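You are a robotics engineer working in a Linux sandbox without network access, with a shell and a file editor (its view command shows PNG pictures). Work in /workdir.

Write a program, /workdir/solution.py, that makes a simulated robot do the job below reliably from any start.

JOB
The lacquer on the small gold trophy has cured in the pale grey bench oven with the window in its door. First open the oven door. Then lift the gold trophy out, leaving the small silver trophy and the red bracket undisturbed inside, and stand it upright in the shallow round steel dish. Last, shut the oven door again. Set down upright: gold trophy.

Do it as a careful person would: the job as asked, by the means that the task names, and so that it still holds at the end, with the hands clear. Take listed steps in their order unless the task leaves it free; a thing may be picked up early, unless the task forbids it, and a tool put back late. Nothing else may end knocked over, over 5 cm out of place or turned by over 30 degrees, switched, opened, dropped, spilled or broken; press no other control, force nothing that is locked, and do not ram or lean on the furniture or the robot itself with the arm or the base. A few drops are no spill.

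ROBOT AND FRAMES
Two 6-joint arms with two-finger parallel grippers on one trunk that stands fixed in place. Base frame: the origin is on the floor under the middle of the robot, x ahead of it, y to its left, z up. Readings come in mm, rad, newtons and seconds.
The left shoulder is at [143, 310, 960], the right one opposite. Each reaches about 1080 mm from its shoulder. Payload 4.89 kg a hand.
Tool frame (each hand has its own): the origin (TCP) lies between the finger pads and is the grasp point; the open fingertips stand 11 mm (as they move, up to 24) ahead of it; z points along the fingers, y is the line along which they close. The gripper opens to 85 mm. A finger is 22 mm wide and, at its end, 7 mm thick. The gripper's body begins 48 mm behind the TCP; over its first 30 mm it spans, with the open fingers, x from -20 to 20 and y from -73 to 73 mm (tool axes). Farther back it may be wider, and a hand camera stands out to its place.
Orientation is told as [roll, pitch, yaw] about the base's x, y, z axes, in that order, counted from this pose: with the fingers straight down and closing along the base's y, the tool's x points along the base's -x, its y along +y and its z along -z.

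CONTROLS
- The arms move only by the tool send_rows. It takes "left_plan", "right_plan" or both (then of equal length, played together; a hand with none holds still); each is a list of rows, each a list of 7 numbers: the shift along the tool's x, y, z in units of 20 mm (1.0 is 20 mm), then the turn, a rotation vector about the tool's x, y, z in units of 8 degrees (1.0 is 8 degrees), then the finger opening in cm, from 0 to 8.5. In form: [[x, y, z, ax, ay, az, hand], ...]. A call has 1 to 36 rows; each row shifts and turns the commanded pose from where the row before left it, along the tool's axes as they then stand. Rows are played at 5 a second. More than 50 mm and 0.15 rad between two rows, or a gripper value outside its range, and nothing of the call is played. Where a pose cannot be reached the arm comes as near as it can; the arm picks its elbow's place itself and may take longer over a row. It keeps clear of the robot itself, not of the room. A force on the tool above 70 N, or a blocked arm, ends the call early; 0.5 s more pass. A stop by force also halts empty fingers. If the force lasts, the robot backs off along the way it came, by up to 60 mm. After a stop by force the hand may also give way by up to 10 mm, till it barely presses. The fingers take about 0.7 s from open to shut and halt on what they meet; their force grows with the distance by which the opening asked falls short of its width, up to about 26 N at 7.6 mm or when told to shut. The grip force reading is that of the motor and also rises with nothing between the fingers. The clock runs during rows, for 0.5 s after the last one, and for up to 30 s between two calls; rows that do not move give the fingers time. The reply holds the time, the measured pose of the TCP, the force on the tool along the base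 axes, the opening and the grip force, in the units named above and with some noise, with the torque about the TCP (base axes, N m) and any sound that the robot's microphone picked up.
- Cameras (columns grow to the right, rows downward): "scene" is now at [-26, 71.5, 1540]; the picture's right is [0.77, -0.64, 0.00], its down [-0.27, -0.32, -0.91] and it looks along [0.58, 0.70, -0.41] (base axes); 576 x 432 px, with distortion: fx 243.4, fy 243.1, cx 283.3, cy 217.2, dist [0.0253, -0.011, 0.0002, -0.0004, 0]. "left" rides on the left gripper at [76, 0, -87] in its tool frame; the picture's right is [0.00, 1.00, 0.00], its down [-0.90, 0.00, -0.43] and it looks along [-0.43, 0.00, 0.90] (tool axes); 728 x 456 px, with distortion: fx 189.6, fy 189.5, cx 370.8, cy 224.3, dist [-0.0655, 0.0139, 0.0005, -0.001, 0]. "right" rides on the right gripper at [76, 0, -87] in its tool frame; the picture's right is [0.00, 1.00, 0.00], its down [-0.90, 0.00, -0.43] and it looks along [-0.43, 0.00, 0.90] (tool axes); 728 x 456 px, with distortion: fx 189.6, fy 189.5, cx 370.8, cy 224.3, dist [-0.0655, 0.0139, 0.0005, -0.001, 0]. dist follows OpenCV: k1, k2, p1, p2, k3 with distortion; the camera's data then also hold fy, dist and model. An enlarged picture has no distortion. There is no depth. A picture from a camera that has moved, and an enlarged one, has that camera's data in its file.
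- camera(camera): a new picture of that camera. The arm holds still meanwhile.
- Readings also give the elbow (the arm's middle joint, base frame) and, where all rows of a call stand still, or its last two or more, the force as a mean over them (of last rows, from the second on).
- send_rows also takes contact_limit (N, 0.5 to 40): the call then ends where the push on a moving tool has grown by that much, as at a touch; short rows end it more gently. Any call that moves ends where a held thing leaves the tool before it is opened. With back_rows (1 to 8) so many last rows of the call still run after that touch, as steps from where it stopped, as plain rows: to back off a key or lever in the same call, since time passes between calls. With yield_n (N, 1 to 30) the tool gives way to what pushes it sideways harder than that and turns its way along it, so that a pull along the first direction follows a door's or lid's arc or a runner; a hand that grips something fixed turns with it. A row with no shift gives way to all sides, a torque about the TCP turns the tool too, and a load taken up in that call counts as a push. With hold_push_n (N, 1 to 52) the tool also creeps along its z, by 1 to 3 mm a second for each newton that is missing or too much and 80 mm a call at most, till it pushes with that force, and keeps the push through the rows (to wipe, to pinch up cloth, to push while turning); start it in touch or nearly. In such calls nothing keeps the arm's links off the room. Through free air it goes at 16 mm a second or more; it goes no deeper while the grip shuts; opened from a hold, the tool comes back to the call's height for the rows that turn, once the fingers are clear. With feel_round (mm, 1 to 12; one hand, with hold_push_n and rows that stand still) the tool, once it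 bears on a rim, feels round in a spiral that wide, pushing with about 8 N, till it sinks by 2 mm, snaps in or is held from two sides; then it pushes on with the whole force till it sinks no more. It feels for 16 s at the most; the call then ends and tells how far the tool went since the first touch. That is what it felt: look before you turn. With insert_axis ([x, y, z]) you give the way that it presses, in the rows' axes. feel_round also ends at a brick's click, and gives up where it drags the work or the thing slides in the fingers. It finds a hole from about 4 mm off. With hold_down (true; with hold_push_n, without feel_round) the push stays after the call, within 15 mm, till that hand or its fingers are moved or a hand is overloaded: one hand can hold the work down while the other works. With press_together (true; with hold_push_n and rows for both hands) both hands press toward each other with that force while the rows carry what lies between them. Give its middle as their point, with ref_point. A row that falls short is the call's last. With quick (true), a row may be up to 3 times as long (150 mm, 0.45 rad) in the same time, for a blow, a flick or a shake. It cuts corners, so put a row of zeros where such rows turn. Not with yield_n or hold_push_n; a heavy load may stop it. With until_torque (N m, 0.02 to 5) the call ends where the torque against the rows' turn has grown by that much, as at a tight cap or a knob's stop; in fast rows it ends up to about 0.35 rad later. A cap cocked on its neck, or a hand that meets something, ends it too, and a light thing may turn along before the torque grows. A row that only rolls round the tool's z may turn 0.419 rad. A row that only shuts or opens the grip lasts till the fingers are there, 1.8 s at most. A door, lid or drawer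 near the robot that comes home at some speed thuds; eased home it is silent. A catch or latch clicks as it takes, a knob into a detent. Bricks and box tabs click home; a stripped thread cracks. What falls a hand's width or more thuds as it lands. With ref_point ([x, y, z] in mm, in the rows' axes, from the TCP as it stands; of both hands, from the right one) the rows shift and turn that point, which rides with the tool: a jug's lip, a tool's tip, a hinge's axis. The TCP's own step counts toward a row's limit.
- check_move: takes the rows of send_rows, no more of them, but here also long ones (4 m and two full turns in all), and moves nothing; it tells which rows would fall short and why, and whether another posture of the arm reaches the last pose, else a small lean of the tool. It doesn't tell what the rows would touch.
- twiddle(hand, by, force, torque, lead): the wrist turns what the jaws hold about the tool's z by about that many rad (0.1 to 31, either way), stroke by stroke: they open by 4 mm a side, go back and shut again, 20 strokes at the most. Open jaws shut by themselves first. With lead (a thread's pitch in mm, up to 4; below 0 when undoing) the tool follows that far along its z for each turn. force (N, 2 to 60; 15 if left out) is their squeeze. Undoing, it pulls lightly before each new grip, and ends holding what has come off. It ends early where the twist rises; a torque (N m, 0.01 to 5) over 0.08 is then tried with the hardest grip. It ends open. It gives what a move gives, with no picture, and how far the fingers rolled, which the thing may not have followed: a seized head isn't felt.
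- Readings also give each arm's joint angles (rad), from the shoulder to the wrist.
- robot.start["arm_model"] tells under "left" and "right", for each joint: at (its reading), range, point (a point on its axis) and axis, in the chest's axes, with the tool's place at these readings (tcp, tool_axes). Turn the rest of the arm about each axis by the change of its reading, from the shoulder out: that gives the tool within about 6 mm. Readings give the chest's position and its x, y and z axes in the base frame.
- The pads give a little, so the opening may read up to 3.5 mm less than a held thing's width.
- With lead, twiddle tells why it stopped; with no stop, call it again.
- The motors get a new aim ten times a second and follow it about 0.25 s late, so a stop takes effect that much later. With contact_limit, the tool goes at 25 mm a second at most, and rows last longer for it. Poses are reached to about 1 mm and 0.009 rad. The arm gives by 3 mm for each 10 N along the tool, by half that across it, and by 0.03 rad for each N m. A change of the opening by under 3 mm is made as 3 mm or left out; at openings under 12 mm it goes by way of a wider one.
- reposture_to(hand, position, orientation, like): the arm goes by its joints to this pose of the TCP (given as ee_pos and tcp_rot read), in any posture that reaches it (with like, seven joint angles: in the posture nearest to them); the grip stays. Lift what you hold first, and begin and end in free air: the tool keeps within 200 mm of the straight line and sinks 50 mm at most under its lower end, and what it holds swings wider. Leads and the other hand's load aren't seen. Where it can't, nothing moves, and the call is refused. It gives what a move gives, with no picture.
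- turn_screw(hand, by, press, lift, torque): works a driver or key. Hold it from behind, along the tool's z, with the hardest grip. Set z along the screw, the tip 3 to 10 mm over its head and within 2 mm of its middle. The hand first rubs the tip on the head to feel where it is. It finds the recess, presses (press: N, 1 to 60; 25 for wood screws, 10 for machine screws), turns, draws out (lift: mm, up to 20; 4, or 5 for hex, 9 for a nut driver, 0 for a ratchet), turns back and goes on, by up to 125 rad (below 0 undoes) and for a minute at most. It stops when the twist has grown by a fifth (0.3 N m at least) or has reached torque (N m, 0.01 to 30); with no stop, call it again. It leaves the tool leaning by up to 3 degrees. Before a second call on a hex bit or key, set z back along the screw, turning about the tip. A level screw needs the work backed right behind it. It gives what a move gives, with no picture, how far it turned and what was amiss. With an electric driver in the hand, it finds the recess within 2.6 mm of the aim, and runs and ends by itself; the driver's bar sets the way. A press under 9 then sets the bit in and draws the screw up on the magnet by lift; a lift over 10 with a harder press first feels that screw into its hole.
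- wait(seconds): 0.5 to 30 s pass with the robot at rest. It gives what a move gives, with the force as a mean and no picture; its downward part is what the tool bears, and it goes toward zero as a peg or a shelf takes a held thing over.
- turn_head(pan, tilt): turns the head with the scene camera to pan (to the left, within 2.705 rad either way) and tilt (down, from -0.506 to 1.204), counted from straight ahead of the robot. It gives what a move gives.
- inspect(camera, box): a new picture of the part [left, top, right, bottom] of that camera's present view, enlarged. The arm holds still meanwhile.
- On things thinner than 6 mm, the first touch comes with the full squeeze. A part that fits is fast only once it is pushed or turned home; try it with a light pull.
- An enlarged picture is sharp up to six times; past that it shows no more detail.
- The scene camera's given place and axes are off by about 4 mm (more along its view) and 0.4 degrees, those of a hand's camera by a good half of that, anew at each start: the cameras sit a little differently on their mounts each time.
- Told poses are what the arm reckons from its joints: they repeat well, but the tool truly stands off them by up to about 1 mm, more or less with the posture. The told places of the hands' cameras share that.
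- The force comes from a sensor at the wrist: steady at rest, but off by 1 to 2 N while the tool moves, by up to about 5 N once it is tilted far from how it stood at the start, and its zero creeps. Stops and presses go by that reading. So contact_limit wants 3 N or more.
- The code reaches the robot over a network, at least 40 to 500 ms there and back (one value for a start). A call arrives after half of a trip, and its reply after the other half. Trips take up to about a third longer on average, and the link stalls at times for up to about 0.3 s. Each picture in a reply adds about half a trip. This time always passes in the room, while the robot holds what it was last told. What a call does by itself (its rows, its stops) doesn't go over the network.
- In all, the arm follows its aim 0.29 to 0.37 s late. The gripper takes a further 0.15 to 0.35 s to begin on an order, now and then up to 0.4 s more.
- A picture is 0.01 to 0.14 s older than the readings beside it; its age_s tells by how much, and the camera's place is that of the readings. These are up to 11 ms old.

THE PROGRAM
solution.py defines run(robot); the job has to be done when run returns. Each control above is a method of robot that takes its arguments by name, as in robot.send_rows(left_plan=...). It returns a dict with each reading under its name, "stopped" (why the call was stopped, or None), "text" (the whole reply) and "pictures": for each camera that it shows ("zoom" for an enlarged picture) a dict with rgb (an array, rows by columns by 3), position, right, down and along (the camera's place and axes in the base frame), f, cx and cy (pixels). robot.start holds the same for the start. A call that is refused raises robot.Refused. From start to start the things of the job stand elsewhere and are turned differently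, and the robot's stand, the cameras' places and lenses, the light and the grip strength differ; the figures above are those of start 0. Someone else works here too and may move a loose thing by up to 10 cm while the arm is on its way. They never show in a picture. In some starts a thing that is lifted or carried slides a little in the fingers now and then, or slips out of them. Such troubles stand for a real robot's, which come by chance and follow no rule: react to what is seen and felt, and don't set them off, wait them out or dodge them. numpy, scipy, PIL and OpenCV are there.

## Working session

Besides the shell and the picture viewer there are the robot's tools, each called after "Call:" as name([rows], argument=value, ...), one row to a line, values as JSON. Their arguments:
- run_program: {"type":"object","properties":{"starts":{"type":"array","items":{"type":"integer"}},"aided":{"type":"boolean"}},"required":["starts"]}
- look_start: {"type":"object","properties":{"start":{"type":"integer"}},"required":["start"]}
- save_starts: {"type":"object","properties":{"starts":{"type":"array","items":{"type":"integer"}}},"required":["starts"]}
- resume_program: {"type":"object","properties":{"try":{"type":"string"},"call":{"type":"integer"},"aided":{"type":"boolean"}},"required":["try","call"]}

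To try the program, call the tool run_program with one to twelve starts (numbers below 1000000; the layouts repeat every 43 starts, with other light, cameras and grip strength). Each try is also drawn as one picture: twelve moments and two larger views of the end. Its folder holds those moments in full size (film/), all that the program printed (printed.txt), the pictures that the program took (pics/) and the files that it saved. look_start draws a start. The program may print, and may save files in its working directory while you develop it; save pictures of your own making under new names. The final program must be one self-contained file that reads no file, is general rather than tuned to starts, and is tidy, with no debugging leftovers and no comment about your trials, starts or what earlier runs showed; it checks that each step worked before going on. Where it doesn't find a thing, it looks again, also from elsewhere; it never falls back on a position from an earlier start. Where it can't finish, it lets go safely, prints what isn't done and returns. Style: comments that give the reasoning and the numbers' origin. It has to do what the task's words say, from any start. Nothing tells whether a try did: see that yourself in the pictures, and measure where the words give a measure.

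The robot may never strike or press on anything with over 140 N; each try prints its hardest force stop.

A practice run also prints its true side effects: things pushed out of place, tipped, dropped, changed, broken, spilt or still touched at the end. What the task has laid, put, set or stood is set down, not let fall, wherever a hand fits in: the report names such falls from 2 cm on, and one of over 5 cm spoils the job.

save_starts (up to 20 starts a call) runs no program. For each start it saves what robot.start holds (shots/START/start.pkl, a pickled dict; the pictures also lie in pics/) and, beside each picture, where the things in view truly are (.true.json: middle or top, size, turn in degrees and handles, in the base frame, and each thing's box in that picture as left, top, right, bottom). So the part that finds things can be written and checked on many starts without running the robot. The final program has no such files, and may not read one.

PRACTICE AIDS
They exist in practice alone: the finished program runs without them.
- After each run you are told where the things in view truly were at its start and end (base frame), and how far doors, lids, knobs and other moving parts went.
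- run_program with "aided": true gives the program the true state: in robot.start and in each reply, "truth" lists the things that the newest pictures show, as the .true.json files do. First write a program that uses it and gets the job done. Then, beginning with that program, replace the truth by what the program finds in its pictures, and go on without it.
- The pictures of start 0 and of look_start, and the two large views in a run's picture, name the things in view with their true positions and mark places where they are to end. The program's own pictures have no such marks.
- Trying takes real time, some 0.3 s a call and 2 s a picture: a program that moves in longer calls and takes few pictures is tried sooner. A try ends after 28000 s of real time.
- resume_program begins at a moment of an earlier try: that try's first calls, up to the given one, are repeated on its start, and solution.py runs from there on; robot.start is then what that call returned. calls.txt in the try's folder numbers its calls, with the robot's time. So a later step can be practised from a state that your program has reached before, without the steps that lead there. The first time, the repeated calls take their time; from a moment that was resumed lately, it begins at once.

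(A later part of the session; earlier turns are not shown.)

```bash
cd /workdir; cat dev/src/3_plan.py
```

```text
# ---------------------------------------------------------------------------
# Paths.  A path is an array of poses; gaps is a function as Room.gaps of poses.
# ---------------------------------------------------------------------------

POSE_SCALE = np.array([1, 1, 1, 220, 220, 140.0])  # how far a turn by 1 rad moves the hand's parts
LEAST_ROOM = 0.3  # no path is taken that has less


def lengths(steps):
    return np.linalg.norm(steps * POSE_SCALE, axis=-1)


def straight(start, goal, step):
    return np.linspace(start, goal, int(lengths(goal - start) / step) + 2)


def respace(path, steps):
    """The same path with its poses apart by about steps, given for each old pose."""
    steps = np.broadcast_to(steps, len(path))
    count = np.r_[0, np.cumsum(lengths(np.diff(path, axis=0)) * (1 / steps[1:] + 1 / steps[:-1]) / 2)]
    marks = np.linspace(0, count[-1], int(count[-1]) + 3)
    return np.array([np.interp(marks, count, column) for column in path.T]).T


def stretches(path, marked):
    """Cut a path where marked, given for each step, changes.  Yields the steps' ends and their mark."""
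    for steps in np.split(np.arange(len(marked)), np.flatnonzero(np.diff(marked)) + 1):
        yield path[steps + 1], marked[steps[0]]


def free_steps(gaps, lines, floor):
    """How many poses of each line have at least floor of room, counted from its beginning."""
    free = gaps(lines.reshape(-1, 6)).min(1).reshape(lines.shape[:2]) >= floor
    return np.cumprod(free, axis=1).sum(1)


def least_room(gaps, path):
    return gaps(respace(path, 3.0)).min()


def is_free(gaps, start, goal, floor):
    line = straight(start, goal, 8)
    return all(gaps(poses).min() >= floor for poses in (line[::6], line))  # a coarse test settles most


def explore(gaps, start, goal, floor, rounds):
    """A rough path with at least floor of room, from two random trees, or None."""
    def branch(tree, node):
        return [] if node < 0 else branch(tree, parents[tree][node]) + [nodes[tree][node]]

    nodes, parents, tried = [start[None], goal[None]], [[-1], [-1]], set()
    margin = np.array([250, 250, 200, 0.7, 0.5, 0.5])
    low, high = np.minimum(start, goal) - margin, np.maximum(start, goal) + margin
    for turn in range(rounds):
        tree = turn % 2
        own, other = nodes[tree], nodes[1 - tree]
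        index = cKDTree(own * POSE_SCALE)
        apart, nearest = index.query(other[-300:] * POSE_SCALE)
        pairs = np.c_[nearest, np.arange(len(other))[-300:]][np.argsort(apart), ::1 - 2 * tree]
        for a, b in [pair for pair in map(tuple, pairs) if pair not in tried][:3]:
            tried.add((a, b))
            if is_free(gaps, nodes[0][a], nodes[1][b], floor):
                return np.array(branch(0, a) + branch(1, b)[::-1])
        # Aims lie anywhere, or near the tree, where a narrow way is found sooner.
        near = own[RANDOM.integers(len(own), size=100)]
        aims = np.r_[RANDOM.uniform(low, high, (30, 6)), near + RANDOM.normal(0, 40, near.shape) / POSE_SCALE]
        roots = index.query(aims * POSE_SCALE)[1]
        steps = aims - own[roots]
        steps *= (RANDOM.uniform(2, 12, len(aims)) / lengths(steps))[:, None]
        lines = own[roots, None] + np.arange(1, 6)[:, None] * steps[:, None]
        reached = free_steps(gaps, lines, floor)
        grown = np.flatnonzero(reached)
        nodes[tree] = np.r_[own, lines[grown, reached[grown] - 1]]
        parents[tree] += list(roots[grown])
    return None


def shorten(gaps, path, floor):
    """Leave out the corners that a straight line can skip."""
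    kept = [0]
    while kept[-1] < len(path) - 1:
        ends = range(len(path) - 1, kept[-1] + 1, -1)
        kept.append(next((k for k in ends if is_free(gaps, path[kept[-1]], path[k], floor)), kept[-1] + 1))
    return path[kept]


def relax(gaps, path, rounds):
    """Pull a path taut while all that is near pushes it away (Newton's method).

    The push grows with the fourth power of nearness: in the open the path keeps
    some 40 mm off, and in a narrow place it takes the middle.
    """
    def nearness(gap):
        """The cost of a gap with its slope and bend; inside a thing it goes on as a parabola."""
        distance, depth = np.maximum(gap, 0) + 6, np.maximum(-gap, 0)
        cost = 0.08 * (40 / distance) ** 4
        slope, bend = -4 * cost / distance, 20 * cost / distance ** 2
        return cost - slope * depth + bend * depth ** 2 / 2, slope - bend * depth, bend

    def energy(path):
        return (lengths(np.diff(path, axis=0)) ** 2 / spans).sum() / 2 + shares @ nearness(gaps(path[1:-1]))[0].sum(1)

    path = respace(path, 10.0)
    most = 2 * len(path) + 20
    for _ in range(rounds):
        path = respace(path, np.clip(gaps(path).min(1), 7, 30))
        inner, count = path[1:-1], len(path) - 2
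        if count > most:  # it is caught in something and only gets longer
            break
        steps = np.diff(path, axis=0) * POSE_SCALE
        spans = np.linalg.norm(steps, axis=1) + 1e-6
        shares = (spans[1:] + spans[:-1]) / 2
        nudges = np.r_[np.zeros((1, 6)), np.diag(0.5 / POSE_SCALE)]
        probed = gaps((inner + nudges[:, None]).reshape(-1, 6)).reshape(7, count, -1)
        slopes = np.clip((probed[1:] - probed[0]) / 0.5, -8, 8)  # a joint's angle may jump
        _, push, stiffness = (term * shares[:, None] for term in nearness(probed[0]))
        headings = steps / spans[:, None]
        gradient = np.einsum("inm,nm->ni", slopes, push) + headings[:-1] - headings[1:]
        blocks = np.einsum("inm,jnm,nm->nij", slopes, slopes, stiffness)
        along = headings[:-1] + headings[1:]  # poses must not slide along the path, past a narrow place
        blocks += along[:, :, None] * along[:, None] * (1 + 10 * np.einsum("nii->n", blocks))[:, None, None]
        pull = np.repeat(1 / spans, 6)
        bands = [pull[6:] + pull[:-6] + 1e-4, -pull[6:-6], -pull[6:-6]]
        hessian = sparse.block_diag(blocks) + sparse.diags(bands, [0, 6, -6], (6 * count,) * 2)
        shift = -spsolve(hessian.tocsc(), gradient.ravel()).reshape(count, 6)
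        shift *= np.minimum(1, 30 / (np.linalg.norm(shift, axis=1, keepdims=True) + 1e-9))
        shift = np.pad(shift / POSE_SCALE, ((1, 1), (0, 0)))
        better = min((path + size * shift for size in (1.5, 0.6, 0.2, 0.05, 0)), key=energy)
        path, moved = better, lengths(better - path).max()
        if moved < 0.1:
            break
    return path


def find_path(gaps, start, goal, hint=None):
    """A smooth path with much room, its poses the closer the less room they have; or None.

    hint: a path that led nearly from start to goal before.
    """
    def rough_paths():
        if hint is not None:
            yield np.r_[[start], hint[1:-1], [goal]]
        # Searching among slightly shrunken obstacles widens the narrow ways; relax restores the room.
        for floor, rounds in ((8, 60), (0, 100), (-4, 200), (-7, 200), (-4, 300)):
            floor = min(floor, ends - 4)
            rough = explore(gaps, start, goal, floor, rounds)
            if rough is not None:
                yield shorten(gaps, rough, floor)

    ends = gaps(np.array([start, goal])).min()
    best, best_room = None, min(LEAST_ROOM, ends - 1)
    for rough in rough_paths():
        path = relax(gaps, rough, rounds=50)
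        room = least_room(gaps, path)
        if room > best_room:
            best, best_room = path, room
        if room > min(0.6 * ends, ends - 1, 7):
            break
    return None if best is None else respace(best, np.clip(1.2 * gaps(best).min(1), 5, 30))


def evolve(merit, low, high, first=600, rounds=14):
    """The best values between low and high for merit, and their merit."""
    low, high = np.array(low, float), np.array(high, float)
    values = RANDOM.uniform(low, high, (first, len(low)))
    merits = merit(values)
    for spread in np.geomspace(0.12, 0.004, rounds):
        best = np.argsort(-merits)[:14]
        values, merits = values[best], merits[best]
        # Differences between good values lead along the narrow valleys.
        a, b, c = values[RANDOM.integers(len(values), size=(3, 140))]
        young = a + RANDOM.normal(0, 0.6, (140, 1)) * (b - c) + RANDOM.normal(0, spread, a.shape) * (high - low)
        young = np.clip(young, low, high)
        values, merits = np.r_[values, young], np.r_[merits, merit(young)]
    return values[merits.argmax()], merits.max()


def comfort(room):
    """What so much room is worth: much at first, little beyond a finger's width."""
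    return np.where(room > 0, -30 / (np.abs(room) + 2), -15 + 7.5 * room)


# ---------------------------------------------------------------------------
# Taking the gold trophy and putting it down
# ---------------------------------------------------------------------------

POSTURES = [Posture(hand, back, over) for back in (False, True) for hand in SIDE for over in (True, False)]
FORWARD_POSTURES = POSTURES[:4]
GRIP_WIDTH = 40.0  # about where the fingers stand on the trophy
LEAST_GRIP = 12.0  # any narrower, they do not have it
LET_GO_WIDTH = 54.0  # a little wider than its rim

# The angles are those of a pose, in the trophy's own frame.  height: above its
# foot, where the tool's axis meets the trophy's.  short: how far the TCP stays
# short of that point.  opening: of the fingers on the way in.
Grasp = namedtuple("Grasp", "posture yaw pitch roll height short opening")

# place: the trophy as it is to be put down.  way_in: from the arm's home to the
# grasp.  way_out: from just above the grasp to just above the place.  room: the
# least on either way.
Plan = namedtuple("Plan", "grasp place way_in way_out room")


def home_pose(posture):
    position, axes, _ = forward(posture.hand, home_joints(posture))
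    return poses_of(posture, position[None], axes[None])[0]


def grasp_poses(room, grasp, trophy):
    """The poses in which a grasp holds a trophy; the fields of grasp may be arrays."""
    yaw, pitch, roll, height, short = np.reshape(np.broadcast_arrays(*grasp[1:6]), (5, -1))
    own = tool_axes(grasp.posture, np.c_[np.zeros((len(yaw), 3)), yaw, pitch, roll])
    axes = turn_z(room.yaw) @ trophy.axes @ own
    position = room.to_base(trophy.foot + height[:, None] * trophy.axis) - short[:, None] * axes[..., 2]
    return np.c_[position, room.yaw + yaw, pitch, roll] if trophy.stands else poses_of(grasp.posture, position, axes)


def in_hand(grasp):
    """The feet and axes of held trophies in the tool's frame; the fields of grasp may be arrays."""
    pitch, roll, height, short = np.reshape(np.broadcast_arrays(*grasp[2:6]), (4, -1))
    axes = tool_axes(grasp.posture, np.c_[np.zeros((len(pitch), 4)), pitch, roll])[:, 2]
    return short[:, None] * UP - height[:, None] * axes, axes


def load_of(grasp):
    """The held trophy as balls in the tool's frame."""
    held = Trophy(*(part[0] for part in in_hand(grasp)))
    return np.c_[held.foot + TROPHY_BALLS[:, :3] @ held.axes.T, TROPHY_BALLS[:, 3]]


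def insecurity(grasp, stands):
    """What speaks against a grasp, in the units of comfort.

    The pads should cover the cone well and close square to it.  They are 22 mm
    wide and end 21 mm beyond the TCP.  A standing trophy hangs best from high
    up; a lying one is taken deep and near its centre of weight, or it would swing.
    """
    tilt = np.abs(grasp.roll - np.pi * np.round(grasp.roll / np.pi))
    upper_pad = grasp.height + RIM_RADIUS * np.sin(tilt)
    balance = np.maximum(78 - grasp.height, 0) / 45 if stands else (grasp.height - 60) / 14
    return ((np.maximum(grasp.short - 3, 0) / (12 if stands else 6)) ** 3 + (tilt / 0.14) ** 2
            + (np.maximum(upper_pad - 92, 0) / 12) ** 4 + balance ** 2)


def best_grasp(room, posture, place=None):
    """The best grasp of the gold trophy in a posture, and its merit.

    With a place, the same hold must be able to put the trophy there.
    """
    emptied = replace(room, gold=None)

    def merit(values):
        grasp = Grasp(posture, *values.T[:6])
        poses = grasp_poses(room, grasp, room.gold)
        worth = comfort(np.minimum(room.clearance(posture, poses, grasp.opening),
                                   emptied.clearance(posture, poses, GRIP_WIDTH)))
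        if place is not None:
            there = grasp_poses(room, grasp._replace(yaw=values[:, 6]), place)
            worth += comfort(emptied.clearance(posture, there, LET_GO_WIDTH + 6))
        return worth - insecurity(grasp, room.gold.stands)

    pitches = (-0.45, 0.8) if room.gold.stands else (-1.3, 1.3)
    found = []
    for roll in (0, np.pi, -np.pi):  # the camera may be above or below the hand
        values, worth = evolve(merit, [-1.35, pitches[0], roll - 0.3, 25, -4, GRIP_WIDTH, -1.4],
                               [1.35, pitches[1], roll + 0.3, 110, 34, 85, 1.4])
        found.append((Grasp(posture, *values[:6]), worth))
    return max(found, key=lambda pair: pair[1])


def set_down_pose(room, grasp, place):
    """The pose with the most room in which this hold puts the trophy in a place, and that room."""
    yaws = np.arange(-1.5, 1.5, 0.03)
    poses = grasp_poses(room, grasp._replace(yaw=yaws), place)
    rooms = replace(room, gold=None).clearance(grasp.posture, poses, LET_GO_WIDTH)
    best = np.argmax(np.minimum(rooms, 30) - 2 * np.abs(yaws))
    return poses[best], rooms[best]


def free_places(room):
    """Where the gold trophy could be put down for a while, the handiest first.

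    One that stands in the oven may go nearer to the shelf's front.  One that has fallen may be
    laid down again with its cup toward the robot, from where a hand can best tip it upright.
    """
    spots = grid([-70], range(-560, -100, 90), [0])
    places = [Trophy(spot) for spot in spots]
    if not room.gold.stands:
        places += [Trophy(resting(spot, axis, TROPHY_HEIGHT / 2), axis)
                   for spot in spots for axis in leaning(np.pi + np.array([0, 0.9, -0.9]), LYING_TILT)]
    elif room.gold.on_shelf:
        places += [Trophy(foot) for foot in grid(range(60, 230, 20), range(-290, -60, 20), [SHELF])]
    above = np.array([[place.foot + height * place.axis + 25 * UP for height in (20, 60, 80)] for place in places])
    free = replace(room, gold=None).distance(room.to_base(above)).min(1)
    ease = [min(gap, 60) - (0.25 * place.foot[0] if place.on_shelf else 30) for gap, place in zip(free, places)]
    return [places[k] for k in np.argsort(ease)[::-1] if free[k] > 36]


def resting_places(room, grasp, least):
    """Places that this hold can reach and from which a grasp of more than least merit leads to the dish."""
    tested, poor = [room.gold], []
    for place in free_places(room):
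        if any(np.linalg.norm(place.foot - other.foot) < 45 for other in tested):
            continue
        room_there = set_down_pose(room, grasp, place)[1]
        if room_there > 3:
            tested.append(place)
            there = replace(room, gold=place)
            onward = max(best_grasp(there, posture, Trophy(room.dish))[1] for posture in FORWARD_POSTURES)
            if comfort(room_there) + onward > good_merit(place) - 2:
                yield place
            elif onward > least:
                poor.append((comfort(room_there) + onward, place))
    yield from (place for _, place in sorted(poor, key=lambda pair: -pair[0]))


def good_merit(trophy):
    """A grasp that has this merit is taken at once.  Fingertips that take a fallen trophy are always near the bench."""
    return -5 if trophy.stands else -9


def grasp_options(room):
    """Ways to move the trophy, best first: a grasp and the places to which it could bring it."""
    def searched(posture, place):
        found = best_grasp(room, posture, place)
        if -60 < found[1] < good + 1:  # near the limit it pays to search longer
            found = max([found] + [best_grasp(room, posture, place) for _ in range(3)], key=lambda pair: pair[1])
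        return found

    def usable(options):
        for grasp, _, direct in sorted(options, key=lambda option: -option[1]):
            if room.clearance(grasp.posture, grasp_poses(room, grasp, room.gold), grasp.opening)[0] > LEAST_ROOM:
                if not direct:
                    yield grasp, resting_places(room, grasp, least)
                elif set_down_pose(room, grasp, dish)[1] > 3:
                    yield grasp, [dish]

    dish, good = Trophy(room.dish), good_merit(room.gold)
    options = [(*searched(posture, dish), True) for posture in FORWARD_POSTURES]
    yield from usable([option for option in options if option[1] > good])
    options = [option for option in options if option[1] <= good]
    # Taking it twice is slower and gives more chances to go wrong, so it must gain something.
    least = max([-20] + [merit + 2 for _, merit, _ in options])
    for posture in POSTURES:
        grasp, merit = searched(posture, None)
        options.append((grasp, merit + good + 2 - 0.7 * posture.back, False))
    yield from usable(options)


def carry_gaps(room, grasp):
    """Gaps for a hand that holds the trophy.

    Some more, which never close, keep the trophy upright, low over shelf or bench and
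    away from the bench's edge.  If it slips then, it does not fall far, and on its foot.
    """
    emptied, load, (_, (axis,)) = replace(room, gold=None), load_of(grasp), in_hand(grasp)
    (front, right, _), (_, left, _) = SHELF_BOX

    def gaps(poses):
        axes = tool_axes(grasp.posture, poses)
        centres, radii = poses[:, None, :3] + load[:, :3] @ axes.transpose(0, 2, 1), load[:, 3]
        x, y, z = np.moveaxis(room.to_oven(centres), -1, 0)
        to_room = replace(emptied, dish=None).distance(centres, with_shelf=False) - radii
        # The heights of the shelf and of the dish's rim are well known, so these are passed closely.
        to_shelf = corner_distance(front - x - radii, np.maximum(right - y, y - left) - radii, 3 * (z - radii - SHELF))
        to_dish = 2.5 * (dish_distance((x, y, z), room.dish) - radii)
        inside = np.clip((x.mean(1) - front + 25) / 30, 0, 1) * (y.mean(1) > right)
        height = ((z - radii).min(1) - SHELF * inside) * (1 + 2 * inside)
        inward, lean = x.mean(1) - BENCH_EDGE, (axes @ axis)[:, :2]
        urges = np.c_[1.0 - height / 130, 1.8 - height / 18, inward / 80 - 0.6, 0.5 + lean / 0.05, 0.5 - lean / 0.05]
        return np.c_[emptied.gaps(grasp.posture, poses, GRIP_WIDTH), np.minimum.reduce([to_room, to_shelf, to_dish]),
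                     10 + 10 * np.exp(np.minimum(urges, 3))]

    return gaps


def raised(room, grasp, pose, on_shelf):
    """A pose that holds the trophy clear of its support: by a little in the oven, else above the dish's rim."""
    rise = 8 if on_shelf else DISH_HEIGHT + 5
    above, gaps = pose + [0, 0, rise, 0, 0, 0], carry_gaps(room, grasp)
    if gaps(above[None]).min() > 9:
        return above
    scope = np.r_[[0.6 * rise] * 3, [0.02] * 3]
    return above + evolve(lambda shifts: np.minimum(gaps(above + shifts).min(1), 9) - 0.1 * lengths(shifts),
                          -scope, scope, 100, 5)[0]


def plans(room):
    """Plans to bring the gold trophy to the dish, or a step nearer to that."""
    for grasp, places in grasp_options(room):
        gaps_in, gaps_out = partial(room.gaps, grasp.posture, opening=grasp.opening), carry_gaps(room, grasp)
        pose = grasp_poses(room, grasp, room.gold)[0]
        lifted = raised(room, grasp, pose, room.gold.on_shelf)
        way_in = find_path(gaps_in, home_pose(grasp.posture), pose)
        if way_in is None or gaps_out(lifted[None]).min() < LEAST_ROOM:
            continue
        for place in islice(places, 6):
            hover = raised(room, grasp, set_down_pose(room, grasp, place)[0], place.on_shelf)
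            way_out = find_path(gaps_out, lifted, hover)
            if way_out is not None:
                room_in, room_out = least_room(gaps_in, way_in), least_room(gaps_out, way_out)
                yield Plan(grasp, place, way_in, way_out, min(room_in, room_out))
                if room_out > room_in:  # then another place would gain nothing
                    break


def plan_fetch(room):
    """The first plan with more room than the pictures are off, else the roomiest; None if there is none."""
    narrow = []
    for _ in range(2):  # the search is a random one, so it may do better a second time
        for plan in plans(room):
            if plan.room > 2.5:
                return plan
            narrow.append(plan)
    return max(narrow, key=lambda plan: plan.room, default=None)


def lookout(room, posture, eye, target, roll, opening):
    """A roomy pose that has the hand's camera near eye with target in its view, or None."""
    def poses(changes):
        eyes = room.to_base(eye + changes[:, :3])
        ahead = room.to_base(target) - eyes
        angles = np.c_[np.arctan2(ahead[:, 1], ahead[:, 0]), np.arctan2(-ahead[:, 2], np.hypot(*ahead.T[:2])),
                       np.full(len(eyes), roll)] + changes[:, 3:]
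        return np.c_[eyes - tool_axes(posture, np.c_[eyes, angles]) @ CAMERA_PLACE, angles]

    def merit(changes):
        return np.minimum(room.clearance(posture, poses(changes), opening), 35) - 0.1 * lengths(changes)

    freedom = np.array([120, 120, 70, 0.35, 0.35, 0.6])
    pose = poses(evolve(merit, -freedom, freedom, 300, 6)[0][None])
    return pose[0] if room.clearance(posture, pose, opening)[0] > 15 else None


# ---------------------------------------------------------------------------
# The door
# ---------------------------------------------------------------------------

HANDLE_OPENING = 30.0  # 10 mm on each side of the bar, and a finger still fits between bar and door
HANDLE_MIDDLE = 182.0

# poses: where the hand holds the bar at each of the door's angles.
Swing = namedtuple("Swing", "posture angles poses merit")


def swing_for(room, posture, pitch, angles):
    """The best way for one hand to hold the bar over these angles, as far as it can.

    The round bar turns freely in the pads, so the hand's yaw is free at each
    angle; dynamic programming picks the smooth course with the most room.
    """
    yaws = room.yaw + np.arange(-2.6, 1.3, 0.06)
    poses = np.zeros((len(angles), len(yaws), 6))
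    poses[..., :3] = room.to_base([turn_z(-angle) @ HANDLE + HANDLE_MIDDLE * UP for angle in angles])[:, None]
    poses[..., 3], poses[..., 4] = yaws, pitch
    swinging = replace(room, door=np.repeat(angles, len(yaws)), handle_held=True)
    rooms = swinging.clearance(posture, poses.reshape(-1, 6), HANDLE_OPENING).reshape(poses.shape[:2])
    worth = np.where(rooms > 3, comfort(rooms) - pitch, -np.inf)  # a level hand pulls best
    jump = np.abs(np.subtract.outer(np.arange(len(yaws)), np.arange(len(yaws))))
    toll = np.where(jump <= 2, 0.15 * jump ** 2, np.inf)
    total, links = worth[0], []
    for row in worth[1:]:
        options = total - toll
        if not np.isfinite(options.max(1) + row).any():
            break
        links.append(options.argmax(1))
        total = options.max(1) + row
    if not np.isfinite(total).any():
        return Swing(posture, angles[:0], poses[:0, 0], -np.inf)
    course = [total.argmax()]
    for link in links[::-1]:
        course.insert(0, link[course[0]])
    poses = poses[range(len(course)), course]
    for _ in range(3):  # round off the steps from yaw to yaw
        poses[1:-1, 3] = (poses[:-2, 3] + 2 * poses[1:-1, 3] + poses[2:, 3]) / 4
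    return Swing(posture, angles[:len(course)], poses, total.max() / len(course))


def swings(room, goal):
    """The ways to swing the door toward the angle goal, the farthest and roomiest first."""
    angles = np.linspace(room.door, goal, int(abs(goal - room.door) / 0.04) + 2)
    found = [swing_for(room, posture, pitch, angles)
             for posture in FORWARD_POSTURES for pitch in (0.0, 0.3, 0.6, 0.9)]
    # A change of posture takes a little time, so the arm's first one wins a tie.
    return sorted((swing for swing in found if len(swing.angles) > 1),
                  key=lambda swing: -0.3 * len(swing.angles) - swing.merit + 0.3 * swing.posture.over)


def in_sweep(middle, radius, door):
    """Whether the door meets a round thing on the bench between shut and this angle."""
    along, _, _ = turn_z(door) @ middle
    return middle[0] < 27 and along > -radius and np.hypot(*middle[:2]) < DOOR_WIDTH + radius


# ---------------------------------------------------------------------------
# The dish, where it stands in the door's way
# ---------------------------------------------------------------------------

# Two spread fingertips keep the round dish between them as they push, so that it
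# neither strays nor turns.  They touch its rim 47 mm short of its middle, and the
# side of a finger that does so is some 5 mm ahead of the fingertip's middle.
PUSH_OPENING, PUSH_STANDOFF = 80.0, 52.0

# start: a pose just short of the dish.  end: the pose in which it has been pushed.
Push = namedtuple("Push", "posture start end merit")


def push_for(room, posture, shift):
    """The roomiest way for one hand to push the dish by shift, given in the oven's frame."""
    shift = turn_z(room.yaw) @ shift
    heading, cleared = np.arctan2(shift[1], shift[0]), replace(room, dish=None, gold=None)

    def poses(angles, short, share):
        yaw, pitch, _ = angles.T
        tips = room.to_base(room.dish * (1, 1, 0)) + share * shift - (PUSH_STANDOFF + short) * leaning(yaw, np.pi / 2)
        tips[:, 2] += 8 + 11 * np.cos(pitch)  # a finger is 22 mm wide; its lower corner stays 8 mm above the bench
        return np.c_[tips - finger_tip(PUSH_OPENING) * leaning(yaw, np.pi / 2 + pitch), angles]

    def merit(angles):
        gaps = [room.gaps(posture, poses(angles, 21, 0), PUSH_OPENING)]
        gaps += [cleared.gaps(posture, poses(angles, 0, share), PUSH_OPENING) for share in np.linspace(0, 1, 5)]
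        gaps = np.min(gaps, axis=0)
        gaps[:, :FINGER_BALLS] *= 4  # the fingers are meant to be near bench and dish
        return comfort(gaps.min(1)) - 4 * (angles[:, 0] - heading) ** 2

    found = [evolve(merit, [heading - 0.4, 0.5, roll - 0.02], [heading + 0.4, 1.4, roll + 0.02], 100, 4)
             for roll in (0, np.pi, -np.pi)]
    angles, worth = max(found, key=lambda pair: pair[1])
    return Push(posture, poses(angles[None], 21, 0)[0], poses(angles[None], 0, 1)[0], worth)


def plan_push(room, shift):
    """The best push for which there is room and a way to its start, or None."""
    pushes = sorted((push_for(room, posture, shift) for posture in FORWARD_POSTURES), key=lambda push: -push.merit)
    for push in pushes:
        gaps = partial(room.gaps, push.posture, opening=PUSH_OPENING)
        if push.merit > -6 and find_path(gaps, home_pose(push.posture), push.start) is not None:
            return push
    return None
```

```bash
cd /workdir; cat dev/src/5_body.py; cat dev/src/2_room.py
```

```text
# ---------------------------------------------------------------------------
# Driving the arms
# ---------------------------------------------------------------------------

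class Arm:
    """One arm.  Rows are steps from the pose last commanded, so that is kept here."""

    def __init__(self, body, hand):
        self.body, self.hand = body, hand
        self.posture = Posture(hand, False, False)  # as it stands at the start, fingers down
        self.opening = 85.0
        self.taken = self.hold = None  # the grasp as the fingers closed, and as it is now while they have the trophy
        self.position, self.axes = self.measured()
        self.heading = (0.0, np.pi / 2)  # about the yaw and pitch last commanded
        self.adrift = True  # the commanded pose is known only as well as the arm reached it

    def reading(self, name):
        return self.body.reply[f"{self.hand}_{name}"]

    def measured(self):
        return np.array(self.reading("ee_pos"), float), axes_from_orientation(self.reading("tcp_rot"))

    def joints(self):
        return np.delete(self.reading("joint angles"), 2)  # the third of the seven never moves

    def width(self):
        return float(np.clip(self.reading("gripper_width"), 0, 85))

    def pose(self):
        return poses_of(self.posture, self.position[None], self.axes[None], self.heading)[0]

    def follow(self, path, contact_limit=None):
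        """Go through these poses, a row each where that is allowed.  False if the arm was stopped."""
        options = {"contact_limit": contact_limit} if contact_limit else {}
        steps, position, axes = [], self.position, self.axes
        for goal, goal_axes in zip(path, tool_axes(self.posture, path)):
            turn = Rotation.from_matrix(axes.T @ goal_axes).as_rotvec()
            parts = 1 + int(max(np.linalg.norm(goal[:3] - position) / 45, np.linalg.norm(turn) / 0.14))
            shift = (goal[:3] - position) / parts
            for _ in range(parts):
                row = [*(shift @ axes / 20), *(np.degrees(turn) / parts / 8), self.opening / 10]
                position, axes = position + shift, axes @ Rotation.from_rotvec(turn / parts).as_matrix()
                steps.append((row, position, axes, goal[3:5]))
        for first in range(0, len(steps), 36):
            rows, positions, axes, headings = zip(*steps[first:first + 36])
            reply = self.body.call("send_rows", **{f"{self.hand}_plan": list(rows)}, **options)
            if reply["stopped"] or "out of reach" in reply["text"]:
                self.position, self.axes = self.measured()  # the robot goes on from where it stopped
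                self.heading = headings[np.abs(axes - self.axes).sum((1, 2)).argmin()]
                self.adrift = True
                return False
            self.position, self.axes, self.heading = positions[-1], axes[-1], headings[-1]
        return True

    def grip(self, opening):
        """Drive the fingers to an opening; returns the width at which they stand."""
        self.opening = float(opening)
        self.follow(np.tile(self.pose(), (3, 1)))
        return self.width()

    def lifting_force(self):
        """The upward force on the tool at rest.  Its zero wanders, so only changes count."""
        self.body.call("wait", seconds=0.5)
        return self.reading("force")[2]

    def reposture(self, joints):
        position, axes, _ = forward(self.hand, joints)
        self.body.call("reposture_to", hand=self.hand, position=position.tolist(),
                       orientation=orientation_from_axes(axes).tolist(), like=np.insert(joints, 2, 0).tolist())
        self.position, self.axes, self.heading, self.adrift = position, axes, (0.0, 0.0), False
        if np.abs(self.joints() - joints).max() > 0.2:
            raise Trouble(f"the {self.hand} arm did not take the posture asked")

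    def change_posture(self, posture):
        """From its home pose in one posture to that in another.

        The arm stands upright, swings round by the outside, away from the head,
        flips its wrist up there, and leans over again.
        """
        def upright(posture):
            front = Posture(self.hand, False, posture.over != posture.back)  # the same sense of the wrist
            return np.r_[home_joints(posture)[0], 0.0, 0.5, home_joints(front)[3:]]

        stages = [home_joints(self.posture), upright(self.posture), upright(posture), home_joints(posture)]
        for start, goal, steps in zip(stages, stages[1:], (2, 5, 2)):  # an odd number skips the straight wrist
            for joints in np.linspace(start, goal, steps + 1)[1:]:
                self.reposture(joints)
        self.posture = posture


class Body:
    """The robot with its newest readings."""

    def __init__(self, robot):
        self.robot, self.reply = robot, robot.start
        self.arms = {hand: Arm(self, hand) for hand in SIDE}
        self.cameras = {name: Camera(picture) for name, picture in robot.start["pictures"].items()}
        self.camera_turns = {hand: arm.axes.T @ self.cameras[hand].axes for hand, arm in self.arms.items()}
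        self.clicks = 0  # heard so far

    def call(self, control, **arguments):
        try:
            reply = getattr(self.robot, control)(**arguments)
        except self.robot.Refused as refusal:
            raise Trouble(f"{control} was refused: {refusal}") from refusal
        self.reply = {**self.reply, **reply}  # a picture's reply has no readings
        self.clicks += "click" in reply["text"]
        return reply

    def turn_head(self, pan, tilt):
        self.call("turn_head", pan=float(np.clip(pan, -2.7, 2.7)), tilt=float(np.clip(tilt, -0.5, 1.2)))
        self.cameras["scene"] = Camera(self.call("camera", camera="scene")["pictures"]["scene"])

    def box_round(self, name, points):
        """The part of a camera's picture that shows these points; the head turns to them if need be."""
        if name in self.arms:
            position, axes = self.arms[name].measured()
            self.cameras[name].position = position + axes @ CAMERA_PLACE
            self.cameras[name].axes = axes @ self.camera_turns[name]
        elif not self.cameras[name].shows(points):
            x, y, z = points.mean(0) - self.cameras[name].position
            self.turn_head(np.arctan2(y, x), np.arctan2(-z, np.hypot(x, y)))
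        return self.cameras[name].box_round(points)


class Worker:
    """The robot in its room: it moves along planned paths and takes pictures."""

    def __init__(self, robot):
        self.body = Body(robot)
        self.arms = self.body.arms
        self.room = Room(np.zeros(3), 0.0)  # the base frame, until the oven is found
        self.mounts = {name: np.zeros(6) for name in MOUNT_ERRORS}

    # -- moving --------------------------------------------------------------

    def now(self):
        """The room with the arms as they stand."""
        return replace(self.room, parked={hand: arm.joints() for hand, arm in self.arms.items()})

    def at_home(self):
        """The room as it will be when each arm in turn finds the other parked."""
        parked = {hand: home_joints(arm.posture._replace(back=False)) for hand, arm in self.arms.items()}
        return replace(self.room, parked=parked)

    def gaps(self, arm):
        room = self.now()
        if arm.hold:
            return carry_gaps(room, arm.hold)
        if room.clearance(arm.posture, arm.pose()[None], arm.width())[0] < -4:
            room.gold = None  # a guess of its place that lies within the hand must not hold the hand fast
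        return partial(room.gaps, arm.posture, opening=arm.width())

    def follow(self, arm, path, contact_limit=None):
        """As Arm.follow, and it notices if the trophy has slipped out."""
        arrived = arm.follow(path, contact_limit)
        if arm.hold and (arm.width() if arrived else arm.grip(0)) < LEAST_GRIP:
            # Until it is seen again, keep clear of it as if it stood right below.
            x, y, _ = self.room.to_oven(arm.position)
            self.room.gold, arm.hold = Trophy(np.array([x, y, SHELF if x > 50 and y > -330 else 0])), None
            raise Trouble("the gold trophy slipped out of the fingers")
        return arrived

    def drive(self, arm, path):
        """Follow a path; where there is little room, stop at the first touch.  False if stopped."""
        narrow = np.convolve(self.gaps(arm)(path).min(1) < 7, np.ones(5))[3:-2] > 0
        return all(self.follow(arm, poses, 9 if careful else None) for poses, careful in stretches(path, narrow))

    def go(self, arm, goal, hint=None, until=0):
        """Move toward a pose, till the TCP is within until of it.  Returns the rest of the way, a hint for later."""
        for _ in range(3):
            if lengths(goal - arm.pose()) < 1:
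                return None
            path = find_path(self.gaps(arm), arm.pose(), goal, hint)
            if path is None:
                raise Trouble(f"there is no free way for the {arm.hand} arm")
            stop = max(np.flatnonzero(np.linalg.norm(path[:, :3] - goal[:3], axis=1) >= until), default=0)
            if stop == 0 or self.drive(arm, path[:stop + 1]):
                return path[stop:]
            hint = None
        raise Trouble(f"the {arm.hand} arm was stopped again and again")

    def park(self, arm):
        """Bring an arm home, leaning forward, where it is out of the other's way."""
        self.go(arm, home_pose(arm.posture))
        if arm.posture.back:
            arm.change_posture(Posture(arm.hand, False, False))
        if arm.adrift:
            arm.reposture(home_joints(arm.posture))

    def park_both(self):
        for arm in sorted(self.arms.values(), key=lambda arm: arm.position[2]):  # the one at work first
            self.park(arm)

    def take(self, posture):
        """The arm for this posture, ready in it, with the other arm parked."""
        self.park(self.arms[OTHER[posture.hand]])
        arm = self.arms[posture.hand]
        if arm.posture != posture:
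            self.go(arm, home_pose(arm.posture))
            arm.change_posture(posture)
        return arm

    def raise_arms(self):
        """From the start pose straight up and in, then tip the hands toward the bench."""
        for arm in self.arms.values():
            home = home_pose(arm.posture)
            start = np.r_[arm.position, 0, np.pi / 2, 0]
            above = np.r_[home[:3] + (-50, 0, 10), start[3:]]
            if not arm.follow(np.r_[straight(start, above, 30)[1:], straight(above, home, 30)[1:]]):
                raise Trouble(f"the {arm.hand} arm could not be raised")
            arm.reposture(home_joints(arm.posture))

    # -- looking -------------------------------------------------------------

    def enlarge(self, camera, box):
        picture = self.body.call("inspect", camera=camera, box=box)["pictures"]["zoom"]
        return View(camera, picture, self.mounts[camera], self.room)

    def behind_arms(self, view):
        screens = np.vstack([robot_balls(hand, arm.joints(), arm.width()) for hand, arm in self.arms.items()])
        margin = 10 if view.name == "scene" else 3  # a hand's camera knows well where its own fingers are
        return view.behind(np.c_[self.room.to_oven(screens[:, :3]), screens[:, 3] + margin])

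    def look(self, camera, points):
        """An enlarged view of these points of the oven's frame, which knows what the arms and the oven hide."""
        view = self.behind_arms(self.enlarge(camera, self.body.box_round(camera, self.room.to_base(points))))
        view.mind_oven()
        return view

    def move_eye(self, hands, eye, target, roll):
        """Bring the camera of the first of these hands that has room for it near eye.  Returns that hand, or None."""
        for hand in hands:
            posture = self.arms[hand].posture._replace(back=False)
            pose = lookout(self.at_home(), posture, np.array(eye), np.array(target), roll, self.arms[hand].width())
            if pose is not None:
                with suppress(Trouble):  # one view the fewer is no reason to give up
                    self.go(self.take(posture), pose)
                    return hand
        return None

    def look_round(self, points, offsets):
        """Views of these points from the head, and by a hand from each of these offsets from their middle."""
        self.park_both()
        views, middle = [self.look("scene", points)], points.mean(0)
        hands = sorted(SIDE, key=lambda hand: np.linalg.norm(self.room.to_base(middle) - arm_base(hand)))
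        for offset in offsets:
            hand = self.move_eye(hands, middle + offset, middle, 0.0)
            if hand:
                views.append(self.look(hand, points))
        return views
# ---------------------------------------------------------------------------
# Shapes.  The robot is a set of balls [x, y, z, radius]; the room is a distance
# field.  From the first wrist joint on, the robot's outline was gauged by touch
# and holds to about 2 mm; the bulky elbow has a margin for its corners.
# ---------------------------------------------------------------------------

CAMERA_PLACE = np.array([76.0, 0.0, -87.0])  # of a hand's camera, in the tool's frame


def balls(centres, radius):
    return np.c_[np.reshape(centres, (-1, 3)), np.full(np.size(centres) // 3, float(radius))]


def finger_tip(opening):
    """How far the fingertips stand ahead of the TCP."""
    return np.interp(opening, [0, 25, 55, 85], [24, 23, 19, 11])


def hand_balls(opening):
    """Gripper, camera and last wrist joint in the tool's frame."""
    half, tip = opening / 2, finger_tip(opening)
    knuckle = np.array([half + 25, tip - 50])
    heel = np.array([np.interp(opening, [0, 25, 85], [57, 62, 62]), np.interp(opening, [0, 85], [-63, -88])])
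    quarter = [(7.5, half + 3.5, tip - 3.5, 4.5), (5.5, half + 5.5, tip - 11, 6),
               (4.5, half + 6.8, tip - 21, 7), (4.5, half + 7, tip - 31, 7),
               (6, half + 16, tip - 41, 8), (6, *knuckle, 8)]
    quarter += [(6, *(knuckle + share * (heel - knuckle)), 7) for share in (0.33, 0.67, 1)]
    middle = [(0, half + 2, tip - 54, 15), (0, half / 2 + 8, tip / 2 - 62, 17.5), (0, 15, -72, 19.5),
              (0, 26, -90, 19.5), (-41, 5, -96, 13), (-41, 5, -111, 13)]
    return np.vstack([
        [np.multiply(ball, (x, y, 1, 1)) for ball in quarter for x in (1, -1) for y in (1, -1)],
        [np.multiply(ball, (1, y, 1, 1)) for ball in middle for y in (1, -1)],
        balls([(x, y, z) for x, z in ((78, -90), (89, -106), (74, -111)) for y in (5, -5)], 10),
        balls([(44, 0, -112), (60, 0, -106)], 13),
        balls(ring(24, -108, 8), 14), balls([(0, 0, z) for z in (-130, -152, -174)], 38.5),
        balls([(0, 0, z) for z in (-200, -228, -256)], 41.5), balls(ring(25, -284, 8), 17)])


HAND_TABLE = np.array([hand_balls(opening) for opening in range(86)])


def arm_balls(links, ahead):
    """Centres and radii of the balls from the shoulder to the second wrist joint."""
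    shoulder, elbow, wrist1, wrist2, out, neck = links
    upper = (elbow + (WRIST_OFFSET - WRIST_1) * out - shoulder) / UPPER_ARM
    fore = (wrist1 - elbow) / FOREARM
    across = np.cross(neck, ahead)
    parts = [(shoulder + 0 * out + k * UP, 82) for k in (0, -80)] + [(shoulder - 120 * out, 86)]
    parts += [(shoulder - 135 * out + k * upper, 62) for k in (110, 160, 210, 260, 310)]
    parts += [(shoulder - 122 * out + k * upper, radius) for k, radius in ((50, 86), (372, 104), (408, 104))]
    parts += [(elbow - 16 * out + k * fore, 78) for k in (-15, 30, 78)]
    parts += [(elbow + k * fore, 42) for k in (150, 185, 220, 255)]
    parts += [(wrist1 + 5 * out + k * fore, 60.5) for k in (-63, -28, 7)]
    parts += [(wrist2 + k * out, 40) for k in (30, 60)] + [(wrist2 + k * neck, 41.5) for k in (-14, 16, 46)]
    parts += [(wrist2 - 42 * neck + u * ahead + v * across, 17) for u, v, _ in ring(25, 0, 8)]
    return np.stack([centre for centre, _ in parts], -2), np.array([radius for _, radius in parts], float)


# Samples of those balls, by their index among the hand's and then the arm's.
HAND_SAMPLE = np.r_[0, 3, 20, 23, 32:36, 44, 47, 48, 51]  # fingertips, knuckles, heels, the box under the hand, camera
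ARM_SAMPLE = np.r_[65, 69, -11, -15, -17, -19, -22, -24, -29]  # from the flange back to the upper arm
FINGER_BALLS = 16  # so many of the hand's are the fingers' ends
LONG_BALLS = 21  # so many of the arm's reach up to the first wrist joint


def robot_balls(hand, joints, opening):
    """A whole arm as it stands, in the base frame."""
    position, axes, links = forward(hand, joints)
    on_hand = HAND_TABLE[int(np.clip(opening, 0, 85))]
    return np.r_[np.c_[position + on_hand[:, :3] @ axes.T, on_hand[:, 3]], np.c_[arm_balls(links, axes[:, 2])]]


# The trophies meet the fingers as a plain cone, from the block's corners to the rim.
TROPHY_HEIGHT, FOOT_RADIUS, RIM_RADIUS = 104.0, 17.5, 23.3
TROPHY_BALLS = np.vstack([balls(ring(12, 5, 6), 5.5), balls(ring(17.5, 98, 8), 6.5),
                          [(0, 0, z, FOOT_RADIUS + 0.056 * z) for z in (20, 38, 58, 80)]])
LYING_TILT, LYING_FOOT, LYING_RIM = np.radians(87), 16.3, 21.7  # how that cone lies, with the heights of its ends
DISH_RADIUS, DISH_HEIGHT, DISH_FLOOR, DISH_FLOOR_RADIUS = 62.0, 27.0, 4.0, 39.0
BENCH_TOP, BENCH_EDGE = 900.0, -180.0  # above the floor; before the hinge
SHELF = 96.0
HANDLE = np.array([-35.0, -330.0, 0.0])  # the upright bar, with the door shut
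DOOR_WIDTH, DOOR_STOP = 361.0, np.radians(110)

# Boxes (low corner, high corner) in the oven's frame.
DOOR_BOXES = [((0, -360, 18), (24, 0, 330))]
HANDLE_BOXES = [((-40, -335, 112), (-30, -325, 252)), ((-40, -335, 112), (0, -325, 126)),
                ((-40, -335, 238), (0, -325, 252))]
CASE_BOXES = [((27, -30, 0), (380, 0, 330)), ((26, -510, 0), (380, -330, 330)), ((27, -510, 300), (380, 0, 330))]
SHELF_BOX = ((49, -510, 0), (380, 0, SHELF))  # with all below it
FIXED_BOXES = CASE_BOXES + [
    ((BENCH_EDGE, -3000, -BENCH_TOP), (600, 3000, 0)),  # bench
    ((28, -510, 0), (380, 0, 48)),  # floor
    ((345, -3000, 0), (600, 3000, 2000)), ((220, -200, 330), (380, 0, 400)),  # back and wall; flue
    ((-4, -462, 173), (27, -408, 227)), ((8, -480, 42), (27, -390, 78)),  # dial and buttons, with a margin
    # Keep out of the rest of the bench, where other people's things stand.
    ((50, -3000, 0), (600, -705, 90)), ((120, -3000, 0), (600, -770, 330)), ((-180, -3000, 0), (600, -1010, 170)),
    ((-130, 210, 0), (600, 3000, 30)), ((50, 310, 0), (600, 3000, 260))]

# The robot's own body in the base frame: the trunk with the head as a rod, and the stand.
TRUNK = (np.array([-80.0, 0.0, 300.0]), np.array([-80.0, 0.0, 1560.0]), 150.0)
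STAND = ((-400, -540, 0), (170, 540, 855))


class Trophy(namedtuple("Trophy", "foot axis", defaults=[UP])):
    """The middle of its foot, and the direction from there to its cup."""

    @property
    def stands(self):
        return self.axis[2] == 1

    @property
    def lies(self):
        return np.isclose(self.axis[2], np.cos(LYING_TILT))

    @property
    def play(self):
        """Along and about which axes its support lets it move; one that leans on something may do all."""
        return np.array([(1, 1, 0), (0, 0, self.lies)]) if self.stands or self.lies else np.ones((2, 3))

    @property
    def middle(self):
        return self.foot + TROPHY_HEIGHT / 2 * self.axis

    @property
    def on_shelf(self):
        return self.middle[2] > SHELF

    @property
    def axes(self):
        """Its own frame.  x is the way a hand would come: level if it stands, downward if it lies."""
        ahead = np.array([0.1, 0.0, -1.0])
        ahead = unit(ahead - ahead @ self.axis * self.axis)
        return np.c_[ahead, np.cross(self.axis, ahead), self.axis]


def resting(points, axes, height):
    """The feet of trophies that rest on a flat top, with their axes over these points at this height along them."""
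    sine = np.hypot(axes[..., 0], axes[..., 1])
    rise = np.maximum(LYING_FOOT * sine, LYING_RIM * sine - TROPHY_HEIGHT * axes[..., 2])
    return points - height * axes * (1, 1, 0) + rise[..., None] * UP


def corner_distance(*gaps):
    """Signed distance to a shape that is bounded on its own along each of several axes."""
    outside = sum(np.maximum(gap, 0) ** 2 for gap in gaps)
    return np.sqrt(outside) + np.minimum(np.maximum.reduce(gaps), 0)


def box_distance(points, low, high):
    return corner_distance(*(np.maximum(a - p, p - b) for p, a, b in zip(points, low, high)))


def rod_distance(points, start, end, radius):
    along, offset = end - start, points - start
    share = np.clip(dot(offset, along) / dot(along, along), 0, 1)
    return np.linalg.norm(offset - share[..., None] * along, axis=-1) - radius


def turned(points, origin, angle):
    """Points [x, y, z] as seen from a frame that stands at origin and is turned about z."""
    x, y = points[0] - np.float32(origin[0]), points[1] - np.float32(origin[1])
    c, s = np.float32(np.cos(angle)), np.float32(np.sin(angle))
    return c * x + s * y, c * y - s * x, points[2]


def trophy_distance(points, trophy):
    x, y, z = np.tensordot(np.float32(trophy.axes.T), points - np.float32(trophy.foot)[:, None, None], 1)
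    radius = FOOT_RADIUS + (RIM_RADIUS - FOOT_RADIUS) * np.clip(z / (TROPHY_HEIGHT - 3), 0, 1)
    return corner_distance(np.hypot(x, y) - radius, np.maximum(-z, z - TROPHY_HEIGHT))


def dish_distance(points, floor):
    radius, z = np.hypot(*turned(points, floor, 0)[:2]), points[2]
    to_wall = 0.77 * (DISH_FLOOR_RADIUS - radius) + 0.64 * (z - DISH_FLOOR)  # the wall rises at 50 degrees
    return corner_distance(radius - DISH_RADIUS, np.maximum(z - DISH_HEIGHT, np.minimum(z - DISH_FLOOR, to_wall)))


def ball_distance(points, centres, radii):
    """From points to the nearest of some balls, for each of many poses."""
    squares = dot(points, points)[:, :, None] + dot(centres, centres)[:, None] - 2 * points @ centres.transpose(0, 2, 1)
    return (np.sqrt(np.maximum(squares, 0)) - radii).min(-1)


@dataclass
class Room:
    """What is known of the place.  The things are given in the oven's frame."""
    origin: np.ndarray  # of the oven's frame, in the base frame
    yaw: float
    door: float = 0.0  # how far it is open; may be one angle for each pose tested
    gold: Trophy = None
    silver: Trophy = None
    bracket: np.ndarray = None  # x, y and turn
    dish: np.ndarray = None  # the middle of its floor
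    handle_held: bool = False
    parked: dict = field(default_factory=dict)  # joint angles of the arms as they stand

    def to_base(self, points):
        return self.origin + np.asarray(points, float) @ turn_z(self.yaw).T

    def to_oven(self, points):
        return (np.asarray(points, float) - self.origin) @ turn_z(self.yaw)

    def handle_angle(self, points):
        """The door's angle at which its handle is at these points of the base frame."""
        x, y, _ = self.to_oven(points).T
        return wrap(np.arctan2(HANDLE[1], HANDLE[0]) - np.arctan2(y, x), DOOR_STOP / 2)

    def distance(self, points, with_shelf=True):
        """From points of the base frame, shaped (poses, balls, 3), to the nearest thing."""
        points = np.ascontiguousarray(np.moveaxis(self.to_oven(points), -1, 0), np.float32)
        on_door = turned(points, (0, 0), -np.reshape(self.door, (-1, 1)))
        found = [box_distance(points, *box) for box in FIXED_BOXES + [SHELF_BOX] * with_shelf]
        found += [box_distance(on_door, *box) for box in DOOR_BOXES + HANDLE_BOXES[self.handle_held:]]
        if self.gold is not None:
            found.append(trophy_distance(points, self.gold) + 1.5)  # brushing this one does no harm
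        if self.silver is not None:
            found.append(trophy_distance(points, self.silver))
        if self.bracket is not None:
            local = turned(points, self.bracket, self.bracket[2])
            found.append(box_distance(local, (-40, -20, SHELF), (40, 20, SHELF + 45)))
        if self.dish is not None:
            found.append(dish_distance(points, self.dish))
        return np.minimum.reduce(found)

    def gaps(self, posture, poses, opening):
        """The room that each part of an arm has at each pose, and the pose's slack."""
        _, links, slack = inverse(posture, poses)
        axes = tool_axes(posture, poses)
        hand = HAND_TABLE[np.broadcast_to(np.round(opening).astype(int), len(poses))]
        on_hand = poses[:, None, :3] + hand[..., :3] @ axes.transpose(0, 2, 1)
        on_arm, arm_radii = arm_balls(links, axes[..., 2])
        centres = np.concatenate([on_hand, on_arm], 1)
        radii = np.r_[hand[0, :, 3], arm_radii]
        to_room = self.distance(centres) - radii

        # The robot guards against meeting itself, so a sample of the balls is
        # enough here to keep the plan from running into that guard.
        rods = [TRUNK]
        if OTHER[posture.hand] in self.parked:
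            tcp, _, other = forward(OTHER[posture.hand], self.parked[OTHER[posture.hand]])
            rods += [(other.shoulder - 125 * other.out, other.elbow - 118 * other.out, 90),
                     (other.elbow, other.wrist1, 70), (other.wrist2, other.wrist2 + WRIST_2 * other.neck, 70),
                     (other.wrist2 + WRIST_2 * other.neck, tcp, 90)]
        some = np.r_[HAND_SAMPLE, ARM_SAMPLE]
        to_body = np.minimum.reduce([rod_distance(centres[:, some], *rod) for rod in rods]
                                    + [box_distance(np.moveaxis(centres[:, some], -1, 0), *STAND)]) - radii[some]
        to_arm = ball_distance(on_hand[:, HAND_SAMPLE], on_arm[:, :LONG_BALLS], arm_radii[:LONG_BALLS])
        return np.c_[to_room, to_body - 5, to_arm - radii[HAND_SAMPLE] - 12, slack]

    def clearance(self, posture, poses, opening):
        return self.gaps(posture, poses, opening).min(1)
```

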